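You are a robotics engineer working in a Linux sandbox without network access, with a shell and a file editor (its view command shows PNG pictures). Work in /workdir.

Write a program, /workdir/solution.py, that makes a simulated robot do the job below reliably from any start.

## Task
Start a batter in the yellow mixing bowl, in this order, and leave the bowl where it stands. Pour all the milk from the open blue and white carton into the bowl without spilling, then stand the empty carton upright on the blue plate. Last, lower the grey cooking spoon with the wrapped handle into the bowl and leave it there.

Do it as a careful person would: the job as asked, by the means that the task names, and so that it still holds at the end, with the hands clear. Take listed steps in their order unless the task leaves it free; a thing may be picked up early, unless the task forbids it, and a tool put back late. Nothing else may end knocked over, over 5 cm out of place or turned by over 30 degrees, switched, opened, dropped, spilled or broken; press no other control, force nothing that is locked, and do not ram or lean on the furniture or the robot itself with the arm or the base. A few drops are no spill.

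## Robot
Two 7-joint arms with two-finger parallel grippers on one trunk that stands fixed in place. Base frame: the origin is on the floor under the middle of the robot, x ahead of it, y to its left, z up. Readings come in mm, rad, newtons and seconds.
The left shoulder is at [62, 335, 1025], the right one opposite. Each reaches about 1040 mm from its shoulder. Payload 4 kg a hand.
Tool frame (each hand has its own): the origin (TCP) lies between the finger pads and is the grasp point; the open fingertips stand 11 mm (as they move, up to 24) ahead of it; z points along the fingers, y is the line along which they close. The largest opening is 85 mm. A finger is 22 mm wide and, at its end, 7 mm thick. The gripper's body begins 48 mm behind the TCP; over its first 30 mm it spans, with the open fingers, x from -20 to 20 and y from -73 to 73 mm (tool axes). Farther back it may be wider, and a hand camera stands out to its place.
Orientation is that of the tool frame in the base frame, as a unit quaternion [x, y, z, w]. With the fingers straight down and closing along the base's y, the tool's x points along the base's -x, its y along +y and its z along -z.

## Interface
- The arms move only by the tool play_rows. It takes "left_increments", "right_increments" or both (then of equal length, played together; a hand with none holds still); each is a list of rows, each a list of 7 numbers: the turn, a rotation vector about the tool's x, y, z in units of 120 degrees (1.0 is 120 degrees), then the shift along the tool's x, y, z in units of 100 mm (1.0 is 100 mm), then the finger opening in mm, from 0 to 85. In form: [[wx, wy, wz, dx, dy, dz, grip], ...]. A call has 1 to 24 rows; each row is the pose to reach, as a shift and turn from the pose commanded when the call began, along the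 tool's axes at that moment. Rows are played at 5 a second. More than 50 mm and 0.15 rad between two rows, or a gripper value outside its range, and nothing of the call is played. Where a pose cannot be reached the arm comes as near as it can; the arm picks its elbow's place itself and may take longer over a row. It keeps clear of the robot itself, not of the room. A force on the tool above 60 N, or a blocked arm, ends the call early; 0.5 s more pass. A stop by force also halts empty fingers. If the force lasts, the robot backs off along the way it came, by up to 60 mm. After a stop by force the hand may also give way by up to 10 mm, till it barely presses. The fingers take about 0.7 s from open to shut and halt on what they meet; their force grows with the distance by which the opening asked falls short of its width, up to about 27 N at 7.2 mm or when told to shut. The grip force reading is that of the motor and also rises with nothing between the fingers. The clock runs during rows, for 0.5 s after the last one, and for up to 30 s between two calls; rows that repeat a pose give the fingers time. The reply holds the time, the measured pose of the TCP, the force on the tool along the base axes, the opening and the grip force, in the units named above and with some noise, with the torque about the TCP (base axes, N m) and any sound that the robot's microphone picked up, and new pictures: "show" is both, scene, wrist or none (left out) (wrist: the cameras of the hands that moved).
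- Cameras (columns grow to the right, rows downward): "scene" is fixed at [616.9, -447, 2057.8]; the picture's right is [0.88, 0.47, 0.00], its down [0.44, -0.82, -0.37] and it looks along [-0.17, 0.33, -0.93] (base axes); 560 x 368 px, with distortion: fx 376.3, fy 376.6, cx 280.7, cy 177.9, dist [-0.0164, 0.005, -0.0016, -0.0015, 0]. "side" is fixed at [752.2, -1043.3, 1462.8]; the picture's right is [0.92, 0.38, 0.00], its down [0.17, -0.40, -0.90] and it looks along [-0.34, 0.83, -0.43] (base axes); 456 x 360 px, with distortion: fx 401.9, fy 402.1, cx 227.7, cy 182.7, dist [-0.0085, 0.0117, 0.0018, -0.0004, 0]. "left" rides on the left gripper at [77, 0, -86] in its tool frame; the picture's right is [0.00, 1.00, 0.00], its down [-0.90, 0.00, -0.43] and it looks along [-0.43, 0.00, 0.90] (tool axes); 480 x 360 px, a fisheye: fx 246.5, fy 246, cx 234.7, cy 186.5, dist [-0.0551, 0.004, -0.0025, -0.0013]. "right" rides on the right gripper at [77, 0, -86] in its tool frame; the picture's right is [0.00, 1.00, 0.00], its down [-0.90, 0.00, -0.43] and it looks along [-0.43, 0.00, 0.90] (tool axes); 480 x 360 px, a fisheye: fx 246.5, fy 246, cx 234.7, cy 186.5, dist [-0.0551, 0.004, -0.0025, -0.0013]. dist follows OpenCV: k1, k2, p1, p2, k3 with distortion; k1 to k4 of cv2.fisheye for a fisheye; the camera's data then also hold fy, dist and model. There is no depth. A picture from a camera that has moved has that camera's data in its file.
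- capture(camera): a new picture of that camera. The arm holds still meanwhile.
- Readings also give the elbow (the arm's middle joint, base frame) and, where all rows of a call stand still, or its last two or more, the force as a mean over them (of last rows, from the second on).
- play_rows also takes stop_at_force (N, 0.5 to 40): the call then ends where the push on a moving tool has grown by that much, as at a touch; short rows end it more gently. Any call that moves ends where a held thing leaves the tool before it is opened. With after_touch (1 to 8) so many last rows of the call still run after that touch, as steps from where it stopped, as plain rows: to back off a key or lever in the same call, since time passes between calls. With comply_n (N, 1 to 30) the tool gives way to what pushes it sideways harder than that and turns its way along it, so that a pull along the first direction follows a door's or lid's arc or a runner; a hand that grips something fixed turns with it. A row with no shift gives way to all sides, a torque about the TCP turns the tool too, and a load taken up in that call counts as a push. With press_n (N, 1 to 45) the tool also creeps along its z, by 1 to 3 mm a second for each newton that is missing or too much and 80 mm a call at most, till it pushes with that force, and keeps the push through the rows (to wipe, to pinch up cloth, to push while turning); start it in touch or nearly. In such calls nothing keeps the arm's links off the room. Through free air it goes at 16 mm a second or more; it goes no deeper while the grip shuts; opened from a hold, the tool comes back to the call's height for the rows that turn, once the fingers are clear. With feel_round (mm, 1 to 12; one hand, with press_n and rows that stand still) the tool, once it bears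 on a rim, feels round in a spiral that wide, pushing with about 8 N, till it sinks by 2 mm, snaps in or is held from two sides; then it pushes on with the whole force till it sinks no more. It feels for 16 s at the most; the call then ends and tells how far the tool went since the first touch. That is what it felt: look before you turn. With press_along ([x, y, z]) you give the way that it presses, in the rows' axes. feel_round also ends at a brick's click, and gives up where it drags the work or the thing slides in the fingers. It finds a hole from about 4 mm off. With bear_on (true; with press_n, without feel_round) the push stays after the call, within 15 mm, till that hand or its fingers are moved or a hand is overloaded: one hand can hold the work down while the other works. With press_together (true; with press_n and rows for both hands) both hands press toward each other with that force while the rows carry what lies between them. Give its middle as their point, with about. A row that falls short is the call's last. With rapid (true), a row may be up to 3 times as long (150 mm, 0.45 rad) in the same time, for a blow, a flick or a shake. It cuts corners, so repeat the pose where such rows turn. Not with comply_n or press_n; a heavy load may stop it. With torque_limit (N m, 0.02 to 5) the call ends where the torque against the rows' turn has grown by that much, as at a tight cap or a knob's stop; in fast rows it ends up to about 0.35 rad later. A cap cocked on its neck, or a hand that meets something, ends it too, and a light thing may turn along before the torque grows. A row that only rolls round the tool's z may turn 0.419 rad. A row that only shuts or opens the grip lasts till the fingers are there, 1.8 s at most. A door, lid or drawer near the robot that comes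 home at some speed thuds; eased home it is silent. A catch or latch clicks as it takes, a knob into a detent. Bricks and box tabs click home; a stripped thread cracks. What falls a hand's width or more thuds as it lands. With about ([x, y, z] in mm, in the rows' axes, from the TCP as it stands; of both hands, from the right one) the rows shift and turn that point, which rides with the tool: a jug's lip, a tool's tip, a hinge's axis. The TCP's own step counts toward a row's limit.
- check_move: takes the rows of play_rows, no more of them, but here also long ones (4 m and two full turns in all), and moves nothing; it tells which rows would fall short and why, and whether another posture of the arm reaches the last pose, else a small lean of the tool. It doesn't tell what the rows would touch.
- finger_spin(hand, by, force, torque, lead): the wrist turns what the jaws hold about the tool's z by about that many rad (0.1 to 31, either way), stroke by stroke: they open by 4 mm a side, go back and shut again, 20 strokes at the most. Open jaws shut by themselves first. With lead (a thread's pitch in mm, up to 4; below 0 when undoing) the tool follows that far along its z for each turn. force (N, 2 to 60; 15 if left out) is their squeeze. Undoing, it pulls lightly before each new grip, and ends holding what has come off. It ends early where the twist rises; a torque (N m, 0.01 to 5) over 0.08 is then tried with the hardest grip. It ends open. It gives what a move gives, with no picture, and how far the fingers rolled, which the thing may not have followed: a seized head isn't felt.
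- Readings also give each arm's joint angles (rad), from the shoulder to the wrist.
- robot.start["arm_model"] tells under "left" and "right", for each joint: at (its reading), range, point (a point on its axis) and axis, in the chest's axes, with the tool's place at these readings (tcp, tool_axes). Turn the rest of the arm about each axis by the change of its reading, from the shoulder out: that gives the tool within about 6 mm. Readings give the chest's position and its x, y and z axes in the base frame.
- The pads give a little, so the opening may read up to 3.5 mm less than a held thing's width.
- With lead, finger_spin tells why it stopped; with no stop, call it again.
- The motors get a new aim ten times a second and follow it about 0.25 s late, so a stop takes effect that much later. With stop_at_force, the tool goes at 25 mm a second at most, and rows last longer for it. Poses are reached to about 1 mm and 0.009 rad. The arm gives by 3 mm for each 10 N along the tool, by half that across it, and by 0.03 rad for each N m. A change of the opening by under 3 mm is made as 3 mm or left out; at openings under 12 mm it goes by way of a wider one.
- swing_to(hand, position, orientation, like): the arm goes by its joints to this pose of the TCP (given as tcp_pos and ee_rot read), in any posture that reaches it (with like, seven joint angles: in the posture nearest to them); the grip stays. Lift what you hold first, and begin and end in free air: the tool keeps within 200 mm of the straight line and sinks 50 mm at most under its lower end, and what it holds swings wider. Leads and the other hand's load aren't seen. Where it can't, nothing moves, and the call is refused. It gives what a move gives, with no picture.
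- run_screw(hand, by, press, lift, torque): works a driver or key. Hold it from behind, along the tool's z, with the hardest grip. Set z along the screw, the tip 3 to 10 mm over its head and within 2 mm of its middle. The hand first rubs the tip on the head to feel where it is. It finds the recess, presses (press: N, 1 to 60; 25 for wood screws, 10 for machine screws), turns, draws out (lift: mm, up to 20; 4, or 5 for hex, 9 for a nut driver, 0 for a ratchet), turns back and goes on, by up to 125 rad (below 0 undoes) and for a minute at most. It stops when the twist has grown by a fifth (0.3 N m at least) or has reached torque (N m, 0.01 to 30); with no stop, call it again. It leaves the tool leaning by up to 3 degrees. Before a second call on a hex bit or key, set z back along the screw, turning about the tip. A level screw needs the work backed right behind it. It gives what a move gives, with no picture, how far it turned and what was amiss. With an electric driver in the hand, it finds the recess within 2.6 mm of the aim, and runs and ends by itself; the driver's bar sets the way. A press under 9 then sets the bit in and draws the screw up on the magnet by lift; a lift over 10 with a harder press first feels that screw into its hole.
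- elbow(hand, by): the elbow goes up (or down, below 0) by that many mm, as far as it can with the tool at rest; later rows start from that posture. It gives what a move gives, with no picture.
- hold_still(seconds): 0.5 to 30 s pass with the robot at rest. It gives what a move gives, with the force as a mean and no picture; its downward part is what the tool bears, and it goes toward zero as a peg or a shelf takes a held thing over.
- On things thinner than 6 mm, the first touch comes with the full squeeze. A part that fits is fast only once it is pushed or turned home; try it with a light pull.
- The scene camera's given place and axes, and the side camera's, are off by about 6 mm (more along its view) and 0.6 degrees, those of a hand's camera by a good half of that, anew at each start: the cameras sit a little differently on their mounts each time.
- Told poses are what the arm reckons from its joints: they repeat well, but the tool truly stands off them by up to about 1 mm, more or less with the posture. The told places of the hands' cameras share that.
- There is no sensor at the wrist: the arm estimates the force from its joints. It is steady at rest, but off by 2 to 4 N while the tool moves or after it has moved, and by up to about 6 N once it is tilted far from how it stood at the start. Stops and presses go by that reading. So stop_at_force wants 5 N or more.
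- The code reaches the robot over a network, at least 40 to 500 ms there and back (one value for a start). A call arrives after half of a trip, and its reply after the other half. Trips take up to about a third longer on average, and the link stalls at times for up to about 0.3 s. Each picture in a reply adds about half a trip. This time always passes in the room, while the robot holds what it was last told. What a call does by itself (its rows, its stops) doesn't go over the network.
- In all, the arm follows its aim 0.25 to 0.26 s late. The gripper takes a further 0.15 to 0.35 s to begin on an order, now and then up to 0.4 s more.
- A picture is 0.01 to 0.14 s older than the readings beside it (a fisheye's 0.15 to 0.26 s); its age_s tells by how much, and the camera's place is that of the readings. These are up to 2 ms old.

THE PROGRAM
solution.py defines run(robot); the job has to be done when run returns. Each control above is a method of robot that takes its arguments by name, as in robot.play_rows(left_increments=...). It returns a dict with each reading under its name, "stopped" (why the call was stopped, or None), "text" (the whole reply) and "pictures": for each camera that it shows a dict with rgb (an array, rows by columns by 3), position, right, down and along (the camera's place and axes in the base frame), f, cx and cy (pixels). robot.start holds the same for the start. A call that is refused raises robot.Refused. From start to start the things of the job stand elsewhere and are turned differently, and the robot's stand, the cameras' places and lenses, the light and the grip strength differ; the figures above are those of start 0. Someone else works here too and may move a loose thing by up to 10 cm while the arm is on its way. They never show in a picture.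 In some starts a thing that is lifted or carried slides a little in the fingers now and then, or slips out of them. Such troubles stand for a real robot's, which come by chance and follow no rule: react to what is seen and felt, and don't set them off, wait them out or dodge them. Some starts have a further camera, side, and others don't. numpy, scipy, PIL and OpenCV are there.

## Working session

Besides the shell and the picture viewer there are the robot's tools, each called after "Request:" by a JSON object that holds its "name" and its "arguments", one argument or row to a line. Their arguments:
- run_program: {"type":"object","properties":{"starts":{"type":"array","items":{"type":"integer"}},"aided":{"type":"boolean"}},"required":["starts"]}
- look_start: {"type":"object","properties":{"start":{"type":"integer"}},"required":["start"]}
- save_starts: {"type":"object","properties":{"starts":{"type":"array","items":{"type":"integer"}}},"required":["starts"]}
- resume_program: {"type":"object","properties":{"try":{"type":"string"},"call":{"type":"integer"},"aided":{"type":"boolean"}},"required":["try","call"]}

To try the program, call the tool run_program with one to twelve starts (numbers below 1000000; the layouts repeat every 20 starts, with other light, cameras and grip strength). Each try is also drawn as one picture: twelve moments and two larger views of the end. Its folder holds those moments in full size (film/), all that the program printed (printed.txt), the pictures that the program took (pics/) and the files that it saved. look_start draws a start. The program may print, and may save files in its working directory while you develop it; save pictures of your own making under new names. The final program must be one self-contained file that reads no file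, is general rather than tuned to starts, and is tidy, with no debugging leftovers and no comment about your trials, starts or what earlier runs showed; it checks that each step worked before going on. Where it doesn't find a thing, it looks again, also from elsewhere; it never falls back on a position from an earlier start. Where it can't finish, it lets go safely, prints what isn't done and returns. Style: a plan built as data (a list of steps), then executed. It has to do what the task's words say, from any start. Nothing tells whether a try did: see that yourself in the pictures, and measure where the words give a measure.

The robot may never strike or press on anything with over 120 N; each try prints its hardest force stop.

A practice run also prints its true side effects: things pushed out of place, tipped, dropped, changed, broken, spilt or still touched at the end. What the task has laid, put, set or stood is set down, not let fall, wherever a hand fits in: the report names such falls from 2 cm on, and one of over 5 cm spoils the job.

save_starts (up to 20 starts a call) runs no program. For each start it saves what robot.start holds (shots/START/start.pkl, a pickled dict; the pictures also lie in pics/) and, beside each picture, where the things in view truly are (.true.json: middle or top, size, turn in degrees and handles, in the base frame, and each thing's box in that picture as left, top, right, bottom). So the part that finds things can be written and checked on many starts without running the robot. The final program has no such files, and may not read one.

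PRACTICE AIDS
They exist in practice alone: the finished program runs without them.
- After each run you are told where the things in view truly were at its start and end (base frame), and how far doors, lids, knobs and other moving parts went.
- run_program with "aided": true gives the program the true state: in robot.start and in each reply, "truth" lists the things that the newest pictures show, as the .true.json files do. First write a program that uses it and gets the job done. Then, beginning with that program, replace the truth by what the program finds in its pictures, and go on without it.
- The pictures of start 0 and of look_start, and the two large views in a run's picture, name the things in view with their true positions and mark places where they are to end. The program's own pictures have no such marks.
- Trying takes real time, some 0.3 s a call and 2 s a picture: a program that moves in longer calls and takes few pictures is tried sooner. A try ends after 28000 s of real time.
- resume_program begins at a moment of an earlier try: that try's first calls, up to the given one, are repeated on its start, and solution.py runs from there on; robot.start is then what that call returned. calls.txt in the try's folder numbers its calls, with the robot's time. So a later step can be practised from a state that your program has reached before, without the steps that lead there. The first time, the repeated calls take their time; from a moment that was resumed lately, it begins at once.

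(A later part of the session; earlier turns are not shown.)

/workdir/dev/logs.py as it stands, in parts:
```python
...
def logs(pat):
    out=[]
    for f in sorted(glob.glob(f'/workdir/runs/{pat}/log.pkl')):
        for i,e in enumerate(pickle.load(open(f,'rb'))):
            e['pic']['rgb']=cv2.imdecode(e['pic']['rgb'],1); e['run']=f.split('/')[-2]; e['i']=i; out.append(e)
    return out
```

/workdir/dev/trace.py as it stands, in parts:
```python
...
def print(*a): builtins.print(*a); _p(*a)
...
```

```bash
cd /workdir; cat src/p7_steps.py
```

```text
# ---------------------------------------------------------------- the steps

CARTON_GRIP = up(105) @ pointing(10)
ONTO_WRAP = [shift(ahead, 0, height) @ pointing(80) for ahead, height in ((55, 200), (0, 90), (0, 30), (0, 0))]

# The tilts to which the carton is turned, and the degrees a row on the way there.
POURING = [(55, 4), (100, 1.5), (130, 2.5), (160, 4)]

# The spoon in the bowl: its pitch, its tip's reach past the middle and its tip's height.
DIPPING = [(15, 50, 160), (30, 50, 50)]
SEATING = [(27, 60, 11), (25, 79, 10), (22.5, 79, 8)]


def watch_bowl(kitchen, height=400):
    """The pose from which the left hand's camera looks into the bowl."""
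    bowl = kitchen.recall(BOWL, kitchen.left)
    return kitchen.left.watching(apply(bowl, (-62, 232, height)), apply(bowl, (0, 0, 90)))


def floor_lightness(kitchen):
    view = kitchen.view(kitchen.left)
    pixels = view.pixels(apply(kitchen.seen[BOWL], np.vstack([ring(radius, 20, 12) for radius in (15, 30, 45)])))
    expect(view.shows(pixels).any(), "the bowl's floor is hidden")
    return np.median(view.colours(pixels)[view.shows(pixels), 0])


def survey(kitchen):
    """Find the things from above, then the bowl and the worktop's height from close by."""
    overview = kitchen.view()
    from_above = [thing for thing in (BOWL, PLATE, CARTON, SPOON) if kitchen.spot(thing, overview)]
    kitchen.left.swing(watch_bowl(kitchen))
    kitchen.right.swing(HOMES["right"])
    rough = kitchen.seen[BOWL]
    kitchen.locate(BOWL)
    expect(kitchen.glance(BOWL, kitchen.view(kitchen.left), height=8), "the bowl cannot be made out from close by")
    if BOWL in from_above and spacing(rough, kitchen.seen[BOWL]) < 40:
        error = (place_of(rough) - place_of(kitchen.seen[BOWL])) * (1, 1, 0)
        kitchen.scene_error += error
        kitchen.seen.update({thing: shift(*-error) @ kitchen.seen[thing] for thing in from_above[1:]})
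    kitchen.set_level(kitchen.seen[BOWL][2, 3])


def ways_to_carton(arm, carton):
    """The ways to take the carton by two of its faces, those that suit the arm best first."""
    handiest = arm.outward(carton) + 25
    ways = []
    for side, askew, back in product((0, 90, -90), (0, -7, 7, -14, 14, -21, 21), (115, BACK_OFF)):
        frame = facing(CARTON, carton, handiest + side) @ turn(Z, askew)
        off = (yaw_of(frame) - handiest + 180) % 360 - 180
        stages = [shift(-back, 0, 260) @ pointing(15)]
        stages += [shift(-distance, 0, 0) @ CARTON_GRIP for distance in (back, 60, 15, 0)]
        if -70 < off < 90:
            ways.append((abs(askew) + 0.1 * abs(off) - 0.3 * back, frame @ stages))
    return [way for _, way in sorted(ways, key=lambda rated: rated[0])]


def take_carton(kitchen):
    """Grip the carton from the side and lift it."""
    arm = kitchen.right
    kitchen.grasp(arm, CARTON, ways_to_carton(arm, kitchen.recall(CARTON, arm)), WIDE_OPEN)
    if not kitchen.poured:
        kitchen.set_level(kitchen.seen[CARTON][2, 3])
    for height, mm in ((15, 5), (60, 10), (CARRY, 15)):
        kitchen.lift(arm, height, mm)


def squared(arm):
    """The carton's pose in a frame at its foot that faces the way of the fingers."""
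    return turn(Z, -bearing(arm.grip[:3, 2]))


def tilted(arm, tilt):
    """The carton's pose in the bowl's frame at a tilt, with its lip as low as is safe."""
    short_of_middle = np.interp(tilt, (40, 90, 130, 180), (65, 55, 30, -10))
    carton = shift(0, -short_of_middle, 0) @ turn(X, -tilt) @ shift(0, -17, -CARTON_HEIGHT) @ squared(arm)
    points = np.vstack([apply(carton, CARTON.body), apply(carton @ arm.grip, HAND)])
    least = np.interp(np.hypot(*points.T[:2]), (80, 105, 165, 230), (125, 135, 135, 30))
    return up((least - points[:, 2]).max() + np.interp(tilt, (0, 40), (20, 0))) @ carton


def pour_milk(kitchen):
    """Turn the carton over above the bowl, slowly while the milk runs, until it has drained."""
    arm = kitchen.right
    kitchen.left.travel(watch_bowl(kitchen))
    bowl = kitchen.bring(arm, BOWL, (65, 80, 50, 95, 35), [tilted(arm, 0), tilted(arm, 35)],
                         [tilted(arm, tilt) for tilt in (80, 120, 160)])
    kitchen.bare_floor = min(kitchen.bare_floor, floor_lightness(kitchen))
    tilt = 35
    for end, step in POURING:
        poses = [bowl @ tilted(arm, t) @ arm.grip for t in np.linspace(tilt, end, round((end - tilt) / step) + 1)]
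        arm.way_back += poses[:-1:4]
        arm.follow(poses[1:])
        tilt = end
    weights = [arm.wait(1.5), arm.wait(1.5)]
    while weights[-2] - weights[-1] > 0.2 and len(weights) < 12:
        weights.append(arm.wait(1.5))
    arm.follow([bowl @ tilted(arm, t) @ arm.grip for t in range(tilt - 5, 30, -5)])
    arm.way_back.clear()
    lightness = floor_lightness(kitchen)
    arm.follow([bowl @ tilted(arm, t) @ arm.grip for t in range(30, -1, -5)])
    expect(lightness > 1.15 * kitchen.bare_floor, "no milk shows in the bowl")
    kitchen.poured = True


def stand_carton(kitchen):
    """Set the carton down in the middle of the plate, and see that it stands there."""
    arm, left = kitchen.right, kitchen.left
    kitchen.check_grip(arm)
    left.travel(left.watching(left.eye, place_of(kitchen.recall(PLATE, left))))
    handiest = arm.outward(kitchen.seen[PLATE]) + 25
    headings = [handiest + off for off in sorted(range(-60, 81, 10), key=abs)]
    on_plate = up(PLATE_FLOOR) @ squared(arm)
    arriving = [up(height) @ on_plate for height in (CARRY - PLATE_FLOOR, 25)]
    leaving = [shift(-back, 0, height) @ on_plate for back, height in ((0, 0), (BACK_OFF, 15), (BACK_OFF, 135))]
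    plate = kitchen.bring(arm, PLATE, headings, arriving, leaving)
    kitchen.set_down(arm, plate @ on_plate)
    carton, quality = fit(kitchen.view(arm), carton_shape, kitchen.seen.pop(CARTON), (5, 5, 2, 1.5, 1.5, 5))
    expect(quality > FAIR and lean_of(carton) < 6, "the carton does not stand where it was put")
    kitchen.seen[CARTON] = standing(place_of(carton), yaw_of(carton))
    arm.withdraw()
    arm.go_home()
    expect(spacing(carton, kitchen.locate(PLATE)) < 35, "the carton is not in the middle of the plate")


def wrap_of(kitchen):
    """The level frame in which the spoon is gripped, with x along its wrap."""
    butt, middle, collar = apply(kitchen.seen[SPOON], [(-160, 0, 13), (-115, 0, 20), SPOON_COLLAR])
    return standing((*middle[:2], max(middle[2], kitchen.level + 20) + 6), bearing(collar - butt))


def look_over_spoon(kitchen):
    """See from close above how the spoon lies. After a fall, any side of it may be up."""
    arm = kitchen.left
    kitchen.recall(SPOON, arm)
    arm.opening = WIDE_OPEN
    arm.travel(wrap_of(kitchen) @ ONTO_WRAP[0])
    view = kitchen.view(arm)
    if not (kitchen.glance(SPOON, view, least=SURE) or kitchen.spot(SPOON, view)):
        found, quality = fit_any_side_up(view, kitchen.seen.pop(SPOON))
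        expect(quality > FAIR, "the spoon is not where it was")
        kitchen.seen[SPOON] = found


def out_from_under_rim(kitchen):
    """The spoon turned about its wrap till it can rise past the bowl, rather away from the worktop's edge."""
    spoon, wrap = kitchen.seen[SPOON], wrap_of(kitchen)
    free = []
    for sense in (1, -1):
        for angle in range(0, 50, 5):
            turned = wrap @ turn(Z, sense * angle) @ inverse(wrap) @ spoon
            room = np.hypot(*apply(inverse(kitchen.seen[BOWL]) @ turned, SPOON.body).T[:2]).min()
            if room > BOWL_RADIUS + 12:
                free.append(turned)
            if not BOWL_FOOT + 12 < room <= BOWL_RADIUS + 12:
                break
    return max(free, key=lambda frame: place_of(frame)[0], default=spoon)


def take_spoon(kitchen):
    """Grip the spoon by its wrap from above, free its head, and lift it."""
    arm = kitchen.left
    kitchen.locate(BOWL)
    look_over_spoon(kitchen)
    ways = [up(0.35 * abs(lean)) @ wrap_of(kitchen) @ turn(X, lean) @ ONTO_WRAP for lean in (0, 12, -12, 24, -24)]
    kitchen.grasp(arm, SPOON, ways, 65)
    kitchen.lift(arm, 12, 4)
    kitchen.seen[SPOON] = out_from_under_rim(kitchen)
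    for height, mm in ((14, 10), (60, 10), (CARRY, 18)):
        kitchen.lift(arm, height, mm)


def dipped(arm, pitch, reach, height):
    """The spoon's pose in the bowl's frame: right side up, unless it had to be taken another way."""
    roll = min(range(-180, 180, 5), key=lambda roll: (rolled(roll) @ arm.grip)[2, 2])
    lie = up(7 * abs(np.sin(np.radians(roll)))) @ rolled(roll) if abs(roll) > 35 else pose()
    return shift(reach, 0, height) @ turn(Y, pitch) @ shift(-161, 0, -1) @ lie


def lay_spoon(kitchen):
    """Lower the spoon's head into the milk and rest its handle on the rim before letting go."""
    arm = kitchen.left
    dipping, seating = ([dipped(arm, *stage) for stage in stages] for stages in (DIPPING, SEATING))
    bowl = kitchen.bring(arm, BOWL, (-90, -75, -105, -60, -120, -45), dipping, seating)
    for stage, mm in zip(seating, (6, 3, 2)):
        arm.move(bowl @ stage @ arm.grip, mm, 1)
    arm.wait(3)
    resting = arm.load
    del kitchen.seen[SPOON]
    arm.let_go()
    arm.withdraw()
    arm.opening = WIDE_OPEN
    arm.travel(arm.watching(apply(bowl, (-210, -160, 430)), apply(bowl, (-70, 0, 90))))
    view = kitchen.view(arm)
    spoon, quality = fit(view, spoon_shape, resting, (4, 3, 3, 0, 3, 2), shift(*SPOON_COLLAR))
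    if quality < FAIR:
        spoon, quality = fit_any_side_up(view, resting)
    tip = apply(inverse(bowl) @ spoon, SPOON_TIP)
    expect(quality > FAIR and np.hypot(*tip[:2]) < 110 and tip[2] < 70, "the spoon does not lie in the bowl")


@dataclass
class Step:
    goal: str
    action: Callable
    again: Callable = None      # what has to be done anew before another try


PLAN = [
    Step("find the bowl", survey),
    Step("take the carton", take_carton),
    Step("pour the milk into the bowl", pour_milk, again=take_carton),
    Step("stand the carton on the plate", stand_carton, again=take_carton),
    Step("take the spoon", take_spoon),
    Step("lower the spoon into the bowl", lay_spoon, again=take_spoon),
]


def works(kitchen, goal, action, *arguments):
    """Run an action. Returns whether it worked, and tells why if it did not."""
    try:
        action(kitchen, *arguments)
    except (Setback, kitchen.robot.Refused) as trouble:
        print(f"Trying to {goal}: {trouble}.")
        return False
    return True


def carry_out(kitchen, step):
    """Try a step until it works, clearing the hands after each setback. Returns whether it did."""
    for attempt in range(TRIES):
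        actions = [step.again, step.action] if attempt and step.again else [step.action]
        if all(works(kitchen, step.goal, action) for action in actions):
            return True
        for arm in kitchen.arms:
            if not works(kitchen, "clear a hand", Kitchen.clear_hand, arm):
                works(kitchen, "clear a hand", Kitchen.clear_hand, arm)
        if any(arm.held for arm in kitchen.arms):
            break
    return False


def run(robot):
    kitchen = Kitchen(robot)
    for number, step in enumerate(PLAN):
        if not carry_out(kitchen, step):
            print("Not done: " + "; ".join(left.goal for left in PLAN[number:]) + ".")
            return
    print("The milk and the spoon are in the bowl, and the carton stands on the plate.")
```

```bash
cd /workdir; cat dev/vis.py dev/resume.py dev/trace.py dev/mk.sh; ls dev; ls runs/028_start100; cat dev/t24.py
```

```text
import glob, pickle, json
for f in sorted(glob.glob('/workdir/src/p[1-4]*.py')): exec(open(f).read())
from logs import logs
from cam0 import montage, truth
def start(s): return pickle.load(open(f'/workdir/shots/{s}/start.pkl','rb'))
def tool(d,h): return pose(Rotation.from_quat(d[h+'_ee_rot']).as_matrix(),d[h+'_tcp_pos'])
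def draw(pic,v,shape,T,S=3,crop=True,gamma=0.8,pad=20,im=None):
    if im is None:
        im=cv2.resize(pic['rgb'],None,fx=S,fy=S,interpolation=cv2.INTER_CUBIC); im=(255*(im/255.)**gamma).astype(np.uint8)
    e=shape(apply(inverse(T),v.eye)); uv=v.pixels(apply(T,e[:,:2])); ok=v.shows(uv).all(1)
    for (a,b),o in zip(uv,ok):
        a,b=a+(b-a)*.2,b+(a-b)*.2
        cv2.line(im,tuple((((a+.5)*S-.5)*16).round().astype(int).tolist()),tuple((((b+.5)*S-.5)*16).round().astype(int).tolist()),(255,0,0) if o else (0,200,255),1,cv2.LINE_AA,4)
    if crop:
        lo=np.maximum(uv.reshape(-1,2).min(0)-pad,0)*S; hi=(uv.reshape(-1,2).max(0)+pad)*S
        im=im[int(lo[1]):int(hi[1]),int(lo[0]):int(hi[0])]
    return im
np.set_printoptions(precision=1,suppress=True,linewidth=200)
MOUNT={}
def mount(run,h):
    if (run,h) not in MOUNT:
        n=int(run.split('start')[1])
        d=json.load(open(f'/workdir/runs/{run}/pics/000_{h}.json')); d['rgb']=cv2.imread(f'/workdir/runs/{run}/pics/000_{h}.png')[...,::-1]
        v=View(d); R=v.axes.T@np.array([[0,1,0],[-np.cos(np.radians(25.5)),0,-np.sin(np.radians(25.5))],[-np.sin(np.radians(25.5)),0,np.cos(np.radians(25.5))]])
        F,q=fit(v,finger_shape,pose(R,v.eye-R@[77,0,-86]),(4,4,4,0,0,0)); MOUNT[run,h]=apply(inverse(F),v.eye)
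    return MOUNT[run,h]
def view(e,hide=True):
    if e['cam'] not in ('left','right'): return View(e['pic'])
    v=View(e['pic'],apply(e['T'],mount(e['run'],e['cam'])))
    if hide:
        for b in hand_blocks(e['w']): v.hide(apply(e['T'],b))
    return v
def tpose(e,k):
    t=e['truth'][k]; c=t['centre']; z=850 if k!='carton' else t['centre'][2]-98.3
    return standing((c[0],c[1],z),t['yaw'] if k in('carton','spoon') else 0)
def err(A,B):
    D=inverse(A)@B; return np.r_[D[:3,3],np.degrees(Rotation.from_matrix(D[:3,:3]).as_rotvec())]

_run2 = run
PLAN[1:4] = []
def run(robot):
    pics = {c: robot.capture(camera=c)["pictures"][c] for c in ("left", "right")}
    st = dict(robot.hold_still(seconds=0.5)); st["pictures"] = pics
    class R:
        start = st; Refused = robot.Refused
        def __getattr__(s, n): return getattr(robot, n)
    _run2(R())


# ======== development only: records what the program sees ========
import pickle, sys, time as _time
_LOG, _K, _S = [], {}, {'t': 0.0, 'kitchen': None}
import builtins
_OUT = open('trace.txt', 'w')
def _p(*a): builtins.print(*a, file=_OUT, flush=True)
def print(*a): builtins.print(*a); _p(*a)
np.set_printoptions(precision=1, suppress=True, linewidth=200)
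def _who(depth=2):
    f = sys._getframe(depth); names = []
    while f and len(names) < 8:
        n = f.f_code.co_name
        if n in ('carry_out', 'works'): break
        if not n.startswith('<') and not n.startswith('_') and n not in ('play', 'follow', 'move', 'view'): names.append(n)
        f = f.f_back
    return '/'.join(names[::-1])
class _Robot:
    def __init__(s, r): s._r = r; s.start = r.start; s.Refused = r.Refused; s._note(r.start)
    def _note(s, r):
        _S['t'] = r.get('time', _S['t'])
        th = {t['name'].split()[-1]: t for t in r.get('truth', []) or [] if t['name'] in ('blue milk carton', 'yellow mixing bowl', 'side plate', 'grey cooking spoon')}
        th = {k: t for k, t in th.items() if k in ('carton', 'bowl', 'plate', 'spoon')}
        held = [a.held.name for a in _S['kitchen'].arms if a.held] if _S['kitchen'] else []
        for k, t in th.items():
            if k in _K and k not in held and np.linalg.norm(np.subtract(t['centre'], _K[k]['centre'])) > 3:
                _p('      TRUTH moved', k, _K[k]['centre'], _K[k]['yaw'], '->', t['centre'], t['yaw'], t['tilt'])
            _K[k] = t
        return th
    def capture(s, camera):
        r = s._r.capture(camera=camera); th = s._note(r); k = _S['kitchen']
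        p = dict(r['pictures'][camera]); p['rgb'] = cv2.imencode('.png', p['rgb'])[1]
        arm = k.right if camera == 'right' else k.left
        _LOG.append(dict(tag=_who(), cam=camera, pic=p, truth=th, T=arm.tool, w=arm.width, hand=arm.name, mount=arm.mount, t=_S['t'],
                         tools=[a.tool for a in k.arms], held=[(a.held.name, a.load) for a in k.arms if a.held], seen={t.name: f for t, f in k.seen.items()}))
        _S['cam'] = camera
        return r
    def check_move(s, **kw):
        r = s._r.check_move(**kw)
        if 'every row is in reach' not in r['text']: _p('      no reach', _who(), r['text'][:90].replace('\n', ' '))
        return r
    def __getattr__(s, name):
        def call(**kw):
            r = getattr(s._r, name)(**kw); s._note(r)
            h = kw.get('hand') or ('left' if 'left_increments' in kw else 'right' if 'right_increments' in kw else 'left' if _S['kitchen'].poured else 'right')
            _p(f"{_S['t']:6.1f} {_who()} {name[:5]} {h[0]} {np.round(r[h + '_tcp_pos']).astype(int)} w{r[h + '_grip_width']} F{r[h + '_ft_force']}", ('STOP ' + r['stopped'][:60]) if r['stopped'] else '', 'el', np.round(r[h + '_elbow']).astype(int), np.array(r[h + '_joint angles']), [l for l in r['text'].split('\n') if 'sound' in l or 'heard' in l] or '')
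            return r
        return call
_fit, _search, _run, _init, _floor = fit, search, run, Kitchen.__init__, floor_lightness
def _report(kind, name, F, q):
    o = ''
    if F is not None:
        c = apply(F, (0, 0, {'carton': 98.3, 'spoon': 18, 'bowl': 56.4, 'plate': 10}[name]))
        o = f'{c} yaw {yaw_of(F):.0f} lean {lean_of(F):.1f}'
        if name in _K and _LOG and name in _LOG[-1]['truth']: o += f" ERR {c - _K[name]['centre']} true yaw {_K[name]['yaw']} tilt {_K[name]['tilt']}"
    if _LOG: _LOG[-1].setdefault('fits', []).append((name, F, q))
    _p(f"       #{len(_LOG) - 1} {_who(3)} {_S.get('cam')} {kind} {name} q{q:.2f} {o}")
def fit(view, shape, *a, **k):
    F, q = _fit(view, shape, *a, **k)
    if not _S.get('searching') and shape is not finger_shape: _report('fit', shape.__name__[:-6], F, q)
    return F, q
def search(view, thing, *a):
    _S['searching'] = True; F, q = _search(view, thing, *a); _S['searching'] = False
    _report('search', thing.name, F, q); return F, q
def floor_lightness(k):
    v = _floor(k); _p('       floor', round(float(v), 1), 'level', round(k.level, 1), 'scene error', k.scene_error); return v
def _kinit(s, robot): _init(s, robot); _S['kitchen'] = s
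Kitchen.__init__ = _kinit
def run(robot):
    try: _run(_Robot(robot))
    finally: pickle.dump(_LOG, open('log.pkl', 'wb'))
cd /workdir; cat src/p[1-7]*.py > final.py
if [ "$1" = clean ]; then cp final.py solution.py; else cat final.py dev/trace.py > solution.py; fi
python -c "import solution" && wc -l final.py
cam0.py
drain.py
e1.py
e2.py
e3.py
e30.py
e31.py
e32.py
e4.py
e5.py
e6.py
e7.py
e8.py
ed.py
ehelp.py
inject.py
kin1.py
kin2.py
kin3.py
lib0.py
logs.py
mk.sh
mk8.sh
mont.py
old_p6_job.py
pr.sh
resume.py
resume2.py
t1.py
t10.py
t11.py
t12.py
t13.py
t14.py
t15.py
t16.py
t17.py
t18.py
t19.py
t2.py
t20.py
t21.py
t22.py
t23.py
t24.py
t25.py
t26.py
t3.py
t4.py
t5.py
t6.py
t7.py
t8.py
t9.py
trace.py
vis.py
calls.txt
film
film.png
log.pkl
pics
printed.txt
solution.py
trace.txt
from vis import *
import time
L=logs('017_start23')
def V(e):
    v=View(e['pic'],apply(e['T'],e['mount']))
    for b in hand_blocks(e['w']): v.hide(apply(e['T'],b))
    return v
for i in (27,34,38,42,46):
    e=L[i]; t=time.time()
    F,q=fit_any_side_up(V(e),e['seen']['spoon'])
    print(i,round(q,2),apply(F,(0,0,18)),Rotation.from_matrix(F[:3,:3]).as_euler('ZYX',degrees=True),apply(F,(-115,-1,20)),e['truth']['spoon']['centre'],round(time.time()-t,2))
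```

```bash
cd /workdir; cat runs/028_start100/printed.txt | head -50; tail -n 120 runs/028_start100/trace.txt | cut -c1-260 | head -90
```

```text
Trying to lower the spoon into the bowl: the left arm stopped: stopped in row 9 (left hand): the held thing left the tool; the commanded pose is now the measured one.
Trying to clear a hand: the spoon slipped out of the fingers.
Trying to lower the spoon into the bowl: the spoon is not where it was.
Trying to lower the spoon into the bowl: the spoon is nowhere to be seen.
Trying to lower the spoon into the bowl: the spoon is nowhere to be seen.
Trying to lower the spoon into the bowl: the spoon is nowhere to be seen.
Trying to lower the spoon into the bowl: the spoon is nowhere to be seen.
Not done: lower the spoon into the bowl.
 124.5 take_spoon/grasp play_ l [581 365 965] w65.2 F[1.3, 0.1, -0.3]  el [ 299  449 1350] [-0.4  0.7 -0.5  1.2  0.2  1.4  1.9] 
       #32 take_spoon/grasp/glance left fit spoon q0.85 [537.8 257.8 867.6] yaw -112 lean 0.0 ERR [-0.2 -0.2 -0.4] true yaw -112.0 tilt 8
 127.6 take_spoon/grasp play_ l [582 364 906] w65.2 F[0.5, 0.4, -0.5]  el [ 316  456 1334] [-0.4  0.8 -0.5  1.3  0.2  1.2  1.9] 
       #33 take_spoon/grasp/glance left fit spoon q0.88 [537.7 257.8 867.6] yaw -112 lean 0.0 ERR [-0.3 -0.2 -0.4] true yaw -112.0 tilt 8
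 129.7 take_spoon/grasp play_ l [580 365 875] w65.2 F[0.2, 1.4, 1.7]  el [ 326  459 1324] [-0.4  0.8 -0.5  1.4  0.2  1.1  1.9] 
 131.6 take_spoon/grasp/set_fingers play_ l [581 365 876] w35.6 F[-0.8, -0.2, 1.0]  el [ 324  459 1326] [-0.4  0.8 -0.5  1.4  0.2  1.1  1.9] 
       #34 take_spoon/grasp/check_grip left fit spoon q0.94 [538.6 258.4 866.2] yaw -112 lean 0.8 ERR [ 0.6 -0.6 -1.8] true yaw -112.0 tilt 8
 133.2 take_spoon/lift play_ l [581 365 888] w35.6 F[1.5, 1.2, -0.4]  el [ 321  460 1328] [-0.4  0.8 -0.5  1.4  0.2  1.2  1.9] 
       #35 take_spoon/lift/check_grip left fit spoon q0.97 [538.2 258.6 879.5] yaw -112 lean 0.5 ERR [ 0.2 -0.4 -2.5] true yaw -112.0 tilt 8
 136.4 take_spoon/lift play_ l [580 365 889] w35.6 F[-0.2, -0.1, -1.1]  el [ 296  439 1356] [-0.4  0.7 -0.4  1.5  0.1  1.   1.4] 
       #36 take_spoon/lift/check_grip left fit spoon q0.97 [606.8 253.5 882.3] yaw -77 lean 0.3 ERR [ 0.8 -0.5 -0.7] true yaw -77.0 tilt 8
 138.2 take_spoon/lift play_ l [582 366 934] w35.6 F[-0.2, -0.5, -0.9]  el [ 280  433 1368] [-0.4  0.6 -0.4  1.4  0.1  1.1  1.4] 
       #37 take_spoon/lift/check_grip left fit spoon q0.97 [607.6 253.9 927.1] yaw -77 lean 0.2 ERR [ 0.6 -0.1 -1.9] true yaw -77.0 tilt 8
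 140.2 take_spoon/lift play_ l [ 581  366 1030] w35.6 F[0.2, 1.0, -0.5]  el [ 255  421 1387] [-0.4  0.5 -0.4  1.2  0.   1.4  1.4] 
       #38 take_spoon/lift/check_grip left fit spoon q0.97 [ 608.1  254.  1023.2] yaw -77 lean 0.5 ERR [ 0.1  0.  -0.8] true yaw -76.0 tilt 8
       #39 lay_spoon/bring/locate/glance left fit bowl q0.00 [489.8  -9.8 906. ] yaw 0 lean 0.0 ERR [ 1.8  1.2 -0. ] true yaw 90.0 tilt 0
       #39 lay_spoon/bring/locate/spot left search bowl q0.00 
       #40 lay_spoon/bring/locate/glance scene fit bowl q1.00 [489.7 -10.8 906. ] yaw 0 lean 0.0 ERR [ 1.7  0.2 -0. ] true yaw 90.0 tilt 0
 143.1 lay_spoon/bring play_ l [ 504  228 1092] w24.4 F[1.5, 1.6, -1.3] STOP stopped in row 9 (left hand): the held thing left the tool;  el [ 207  344 1419] [-0.1  0.4 -0.5  1.3  0.2  1.5  1.1] 
Trying to lower the spoon into the bowl: the left arm stopped: stopped in row 9 (left hand): the held thing left the tool; the commanded pose is now the measured one.
 145.3 clear_hand/set_down play_ l [ 581  365 1068] w0.0 F[1.7, 1.5, -1.6]  el [ 248  416 1392] [-0.4  0.5 -0.4  1.2  0.   1.4  1.4] 
Trying to clear a hand: the spoon slipped out of the fingers.
 146.5 clear_hand/let_go/set_fingers play_ l [ 581  365 1068] w6.0 F[0.9, 0.6, -0.9]  el [ 248  416 1392] [-0.4  0.5 -0.4  1.2  0.   1.4  1.4] 
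 148.3 clear_hand/let_go/set_fingers play_ l [ 581  365 1068] w65.6 F[0.9, 0.5, -0.9]  el [ 248  416 1392] [-0.4  0.5 -0.4  1.2  0.   1.4  1.4] 
 150.6 clear_hand/let_go play_ l [ 576  381 1152] w65.6 F[-0.1, 0.5, -0.5]  el [ 249  415 1391] [-0.4  0.5 -0.4  0.9  0.   1.7  1.4] 
 152.2 clear_hand/withdraw play_ l [ 574  381 1241] w65.6 F[-0.3, 0.3, 0.0]  el [ 283  415 1372] [-0.3  0.6 -0.5  0.4  0.1  2.1  1.3] 
 153.5 clear_hand/go_home play_ l [ 573  380 1220] w85.2 F[0.3, 0.6, 0.3]  el [ 264  420 1382] [-0.4  0.6 -0.5  0.6  0.1  1.9  1.3] 
 156.9 clear_hand/go_home/swing swing l [ 480  250 1220] w85.2 F[1.3, 0.9, -0.3]  el [  91  406 1437] [-1.1  0.2 -0.8  1.6 -0.8  1.4  1.6] 
 157.8 clear_hand/go_home play_ r [ 600 -400 1220] w85.2 F[-0.2, -1.7, -2.3]  el [ 195 -382 1420] [-0.3  0.3  0.5  1.6  1.8 -1.5 -1.3] 
 158.6 clear_hand/go_home/swing swing r [ 600 -400 1220] w85.2 F[-0.1, -1.8, -2.2]  el [ 195 -382 1420] [-0.3  0.3  0.5  1.6  1.8 -1.5 -1.3] 
       #41 take_spoon/locate/glance left fit bowl q0.87 [489.6 -10.3 906. ] yaw 0 lean 0.0 ERR [ 1.6  0.7 -0. ] true yaw 90.0 tilt 0
 160.9 take_spoon/look_over_spoon/travel play_ l [ 595  312 1076] w85.2 F[0.5, 0.7, 1.1]  el [ 272  413 1379] [-0.3  0.6 -0.6  1.1  0.1  1.5  1.2] 
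       #42 take_spoon/look_over_spoon/glance left fit spoon q0.00 [606.9 254.9 867.6] yaw -77 lean 0.0 ERR [133.9 122.9 -81.4] true yaw -72.0 tilt 34
       #42 take_spoon/look_over_spoon/spot left search spoon q0.29 [518.1  82.7 867.6] yaw -176 lean 0.0 ERR [ 45.1 -49.3 -81.4] true yaw -72.0 tilt 34
       #42 take_spoon/look_over_spoon/fit_any_side_up left fit spoon q0.01 [610.6 256.6 866.1] yaw -80 lean 1.9 ERR [137.6 124.6 -82.9] true yaw -72.0 tilt 34
       #42 take_spoon/look_over_spoon/fit_any_side_up left fit spoon q0.03 [610.5 256.  868.1] yaw -80 lean 3.6 ERR [137.5 124.  -80.9] true yaw -72.0 tilt 34
       #42 take_spoon/look_over_spoon/fit_any_side_up left fit spoon q0.09 [604.4 255.2 863.4] yaw -83 lean 60.2 ERR [131.4 123.2 -85.6] true yaw -72.0 tilt 34
       #42 take_spoon/look_over_spoon/fit_any_side_up left fit spoon q0.10 [603.3 256.3 863. ] yaw -82 lean 60.5 ERR [130.3 124.3 -86. ] true yaw -72.0 tilt 34
       #42 take_spoon/look_over_spoon/fit_any_side_up left fit spoon q0.05 [602.6 254.6 864. ] yaw -81 lean 122.9 ERR [129.6 122.6 -85. ] true yaw -72.0 tilt 34
       #42 take_spoon/look_over_spoon/fit_any_side_up left fit spoon q0.05 [602.6 254.5 864.3] yaw -81 lean 122.9 ERR [129.6 122.5 -84.7] true yaw -72.0 tilt 34
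       #42 take_spoon/look_over_spoon/fit_any_side_up left fit spoon q0.07 [599.3 256.6 859.6] yaw -82 lean 173.6 ERR [126.3 124.6 -89.4] true yaw -72.0 tilt 34
       #42 take_spoon/look_over_spoon/fit_any_side_up left fit spoon q0.08 [599.1 256.8 859.4] yaw -83 lean 173.8 ERR [126.1 124.8 -89.6] true yaw -72.0 tilt 34
       #42 take_spoon/look_over_spoon/fit_any_side_up left fit spoon q0.08 [604.8 257.1 862.8] yaw -76 lean 116.4 ERR [131.8 125.1 -86.2] true yaw -72.0 tilt 34
       #42 take_spoon/look_over_spoon/fit_any_side_up left fit spoon q0.09 [604.8 257.4 862.3] yaw -76 lean 116.7 ERR [131.8 125.4 -86.7] true yaw -72.0 tilt 34
       #42 take_spoon/look_over_spoon/fit_any_side_up left fit spoon q0.05 [604.  255.5 862.1] yaw -73 lean 55.3 ERR [131.  123.5 -86.9] true yaw -72.0 tilt 34
       #42 take_spoon/look_over_spoon/fit_any_side_up left fit spoon q0.08 [604.1 255.7 860.8] yaw -73 lean 55.6 ERR [131.1 123.7 -88.2] true yaw -72.0 tilt 34
Trying to lower the spoon into the bowl: the spoon is not where it was.
 164.7 clear_hand/go_home play_ l [ 592  311 1218] w85.2 F[0.5, 0.6, -0.7]  el [ 308  371 1362] [-0.1  0.6 -0.3  0.4  0.   2.1  1.2] 
 168.4 clear_hand/go_home/swing swing l [ 480  250 1220] w85.2 F[-0.7, 1.6, -0.5]  el [  93  404 1438] [-1.1  0.2 -0.8  1.6 -0.8  1.5  1.7] 
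 169.2 clear_hand/go_home play_ r [ 600 -400 1220] w85.2 F[0.0, -2.3, -0.8]  el [ 195 -382 1420] [-0.3  0.3  0.5  1.6  1.8 -1.5 -1.3] 
 170.0 clear_hand/go_home/swing swing r [ 600 -400 1220] w85.2 F[-0.1, -2.4, -0.7]  el [ 195 -382 1420] [-0.3  0.3  0.5  1.6  1.8 -1.5 -1.3] 
       #43 take_spoon/locate/glance left fit bowl q0.90 [489.9  -9.9 906. ] yaw 0 lean 0.0 ERR [ 1.9  1.1 -0. ] true yaw 90.0 tilt 0
       #44 take_spoon/look_over_spoon/recall/find/spot left search spoon q0.41 [392.9 128.1 867.6] yaw 92 lean 0.0 ERR [-80.1  -3.9 -81.4] true yaw -72.0 tilt 34
       #45 take_spoon/look_over_spoon/recall/find/spot scene search spoon q0.37 [551.  131.7 867.6] yaw 150 lean 0.0 ERR [ 78.   -0.3 -81.4] true yaw -72.0 tilt 34
 174.3 take_spoon/look_over_spoon/recall/find/travel play_ l [ 526  474 1206] w85.2 F[0.4, 1.6, -1.0]  el [ 173  524 1381] [-1.   0.6 -0.6  0.9 -0.5  1.8  1.6] 
       #46 take_spoon/look_over_spoon/recall/find/spot left search spoon q0.43 [581.9  30.9 867.6] yaw 121 lean 0.0 ERR [ 108.9 -101.1  -81.4] true yaw -72.0 tilt 34
       #47 take_spoon/look_over_spoon/recall/find/spot scene search spoon q0.37 [547.  134.1 867.6] yaw 151 lean 0.0 ERR [ 74.    2.1 -81.4] true yaw -72.0 tilt 34
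 178.1 take_spoon/look_over_spoon/recall/find/travel play_ l [ 494  279 1260] w85.2 F[1.5, 1.5, -1.1]  el [  52  327 1446] [-1.2 -0.  -0.7  1.6 -1.   1.4  1.5] 
       #48 take_spoon/look_over_spoon/recall/find/spot left search spoon q0.38 [600.9  49.5 867.6] yaw 141 lean 0.0 ERR [127.9 -82.5 -81.4] true yaw -72.0 tilt 34
       #49 take_spoon/look_over_spoon/recall/find/spot scene search spoon q0.39 [ 459.9 -120.8  867.6] yaw 176 lean 0.0 ERR [ -13.1 -252.8  -81.4] true yaw -72.0 tilt 34
 181.5 take_spoon/look_over_spoon/recall/find/travel play_ l [ 475  100 1265] w85.2 F[0.7, 0.6, -2.2]  el [  19  274 1440] [-1.1 -0.2 -0.9  1.7 -1.2  1.2  1.4] 
       #50 take_spoon/look_over_spoon/recall/find/spot left search spoon q0.34 [895.  377.6 867.6] yaw 96 lean 0.0 ERR [422.  245.6 -81.4] true yaw -72.0 tilt 34
       #51 take_spoon/look_over_spoon/recall/find/spot scene search spoon q0.36 [490.6 136.6 867.6] yaw 116 lean 0.0 ERR [ 17.6   4.6 -81.4] true yaw -72.0 tilt 34
Trying to lower the spoon into the bowl: the spoon is nowhere to be seen.
 184.2 clear_hand/go_home play_ l [ 474   99 1220] w85.2 F[2.8, 0.4, -2.0]  el [  25  287 1442] [-1.  -0.1 -0.9  1.9 -1.2  1.1  1.6] 
 186.2 clear_hand/go_home/swing swing l [ 480  251 1220] w85.2 F[1.0, 0.6, -0.8]  el [  94  404 1438] [-1.1  0.2 -0.7  1.6 -0.8  1.5  1.7] 
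 186.9 clear_hand/go_home play_ r [ 600 -400 1220] w85.2 F[-0.2, -3.1, -0.9]  el [ 195 -382 1420] [-0.3  0.3  0.5  1.6  1.8 -1.5 -1.3] 
 187.8 clear_hand/go_home/swing swing r [ 600 -400 1220] w85.2 F[0.0, -3.1, -0.9]  el [ 195 -382 1420] [-0.3  0.3  0.5  1.6  1.8 -1.5 -1.3] 
       #52 take_spoon/locate/glance left fit bowl q0.89 [489.5  -9.7 906. ] yaw 0 lean 0.0 ERR [ 1.5  1.3 -0. ] true yaw 90.0 tilt 0
       #53 take_spoon/look_over_spoon/recall/find/spot left search spoon q0.38 [392.4 137.4 867.6] yaw 91 lean 0.0 ERR [-80.6   5.4 -81.4] true yaw -72.0 tilt 34
       #54 take_spoon/look_over_spoon/recall/find/spot scene search spoon q0.38 [ 456.7 -120.2  867.6] yaw 176 lean 0.0 ERR [ -16.3 -252.2  -81.4] true yaw -72.0 tilt 34
 191.8 take_spoon/look_over_spoon/recall/find/travel play_ l [ 527  474 1206] w85.2 F[1.0, 0.6, -0.4]  el [ 175  525 1379] [-1.   0.6 -0.6  0.9 -0.5  1.8  1.6] 
       #55 take_spoon/look_over_spoon/recall/find/spot left search spoon q0.40 [573.2  50.8 867.6] yaw 114 lean 0.0 ERR [100.2 -81.2 -81.4] true yaw -72.0 tilt 34
       #56 take_spoon/look_over_spoon/recall/find/spot scene search spoon q0.37 [553.  131.2 867.6] yaw 149 lean 0.0 ERR [ 80.   -0.8 -81.4] true yaw -72.0 tilt 34
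 195.6 take_spoon/look_over_spoon/recall/find/travel play_ l [ 495  278 1260] w85.2 F[0.1, 1.0, -1.5]  el [  51  326 1446] [-1.2 -0.  -0.7  1.6 -1.   1.4  1.5] 
       #57 take_spoon/look_over_spoon/recall/find/spot left search spoon q0.41 [584.2  62.  867.6] yaw 137 lean 0.0 ERR [111.2 -70.  -81.4] true yaw -72.0 tilt 34
       #58 take_spoon/look_over_spoon/recall/find/spot scene search spoon q0.37 [490.7 136.4 867.6] yaw 116 lean 0.0 ERR [ 17.7   4.4 -81.4] true yaw -72.0 tilt 34
 198.8 take_spoon/look_over_spoon/recall/find/travel play_ l [ 474   99 1263] w85.2 F[1.5, 3.0, -0.5]  el [  19  270 1439] [-1.1 -0.2 -0.9  1.8 -1.2  1.2  1.5] 
       #59 take_spoon/look_over_spoon/recall/find/spot left search spoon q0.33 [895.1 379.  867.6] yaw 96 lean 0.0 ERR [422.1 247.  -81.4] true yaw -72.0 tilt 34
       #60 take_spoon/look_over_spoon/recall/find/spot scene search spoon q0.38 [522.1  91.7 867.6] yaw 129 lean 0.0 ERR [ 49.1 -40.3 -81.4] true yaw -72.0 tilt 34
Trying to lower the spoon into the bowl: the spoon is nowhere to be seen.
 201.4 clear_hand/go_home play_ l [ 474  100 1220] w85.2 F[0.8, 0.4, -0.3]  el [  24  283 1442] [-1.  -0.1 -0.9  1.9 -1.2  1.1  1.6] 
 203.4 clear_hand/go_home/swing swing l [ 480  250 1220] w85.2 F[-2.3, 1.7, -1.2]  el [  93  406 1437] [-1.1  0.2 -0.8  1.6 -0.8  1.4  1.6] 
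 204.2 clear_hand/go_home play_ r [ 600 -400 1220] w85.2 F[0.1, -2.2, -1.6]  el [ 195 -382 1420] [-0.3  0.3  0.5  1.6  1.8 -1.5 -1.3] 
 205.0 clear_hand/go_home/swing swing r [ 600 -400 1220] w85.2 F[0.0, -2.0, -1.3]  el [ 195 -382 1420] [-0.3  0.3  0.5  1.6  1.8 -1.5 -1.3] 
       #61 take_spoon/locate/glance left fit bowl q0.91 [489.5 -10.  906. ] yaw 0 lean 0.0 ERR [ 1.5  1.  -0. ] true yaw 90.0 tilt 0
       #62 take_spoon/look_over_spoon/recall/find/spot left search spoon q0.42 [392.7 129.  867.6] yaw 89 lean 0.0 ERR [-80.3  -3.  -81.4] true yaw -72.0 tilt 34
       #63 take_spoon/look_over_spoon/recall/find/spot scene search spoon q0.38 [522.4  91.6 867.6] yaw 129 lean 0.0 ERR [ 49.4 -40.4 -81.4] true yaw -72.0 tilt 34
 208.9 take_spoon/look_over_spoon/recall/find/travel play_ l [ 528  475 1206] w85.2 F[0.1, 0.5, -0.4]  el [ 177  526 1378] [-1.   0.6 -0.6  0.9 -0.5  1.8  1.6] 
       #64 take_spoon/look_over_spoon/recall/find/spot left search spoon q0.40 [572.3  50.5 867.6] yaw 114 lean 0.0 ERR [ 99.3 -81.5 -81.4] true yaw -72.0 tilt 34
```

```bash
cd /workdir; cat dev/logs.py; cat runs/028_start100/calls.txt | sed -n 95,120p | cut -c1-200; python - <<'E'
import sys; sys.path.insert(0,'dev')
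from vis import *
L=logs('028_start100')
print(L[44]['truth']['spoon']); print(L[44]['truth']['bowl']); print(L[38]['truth']['spoon'])
E
```

```text
import pickle, glob, cv2, numpy as np
def logs(pat):
    out=[]
    for f in sorted(glob.glob(f'/workdir/runs/{pat}/log.pkl')):
        for i,e in enumerate(pickle.load(open(f,'rb'))):
            e['pic']['rgb']=cv2.imdecode(e['pic']['rgb'],1); e['run']=f.split('/')[-2]; e['i']=i; out.append(e)
    return out
95 136.5 s capture
96 138.2 s play_rows
97 138.3 s capture
98 140.2 s play_rows
99 140.3 s capture
100 140.6 s capture
101 140.7 s capture
102 141.0 s check_move
103 143.1 s play_rows
104 145.3 s play_rows
105 146.5 s play_rows
106 148.3 s play_rows
107 150.6 s play_rows
108 152.2 s play_rows
109 153.5 s play_rows
110 156.9 s swing_to
111 157.8 s play_rows
112 158.6 s swing_to
113 158.7 s capture
114 158.9 s check_move
115 160.9 s play_rows
116 161.1 s capture
117 164.7 s play_rows
118 168.4 s swing_to
119 169.2 s play_rows
120 170.0 s swing_to
{'name': 'grey cooking spoon', 'centre': [473.0, 132.0, 949.0], 'size': [324.0, 61.0, 39.0], 'yaw': -72.0, 'tilt': 34, 'foot_top_z': [841.0, 1057.0]}
{'name': 'yellow mixing bowl', 'centre': [488.0, -11.0, 906.0], 'size': [281.0, 281.0, 113.0], 'yaw': 90.0, 'tilt': 0, 'foot_top_z': [850.0, 963.0]}
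{'name': 'grey cooking spoon', 'centre': [608.0, 254.0, 1024.0], 'size': [324.0, 61.0, 39.0], 'yaw': -76.0, 'tilt': 8, 'foot_top_z': [997.0, 1052.0]}
```

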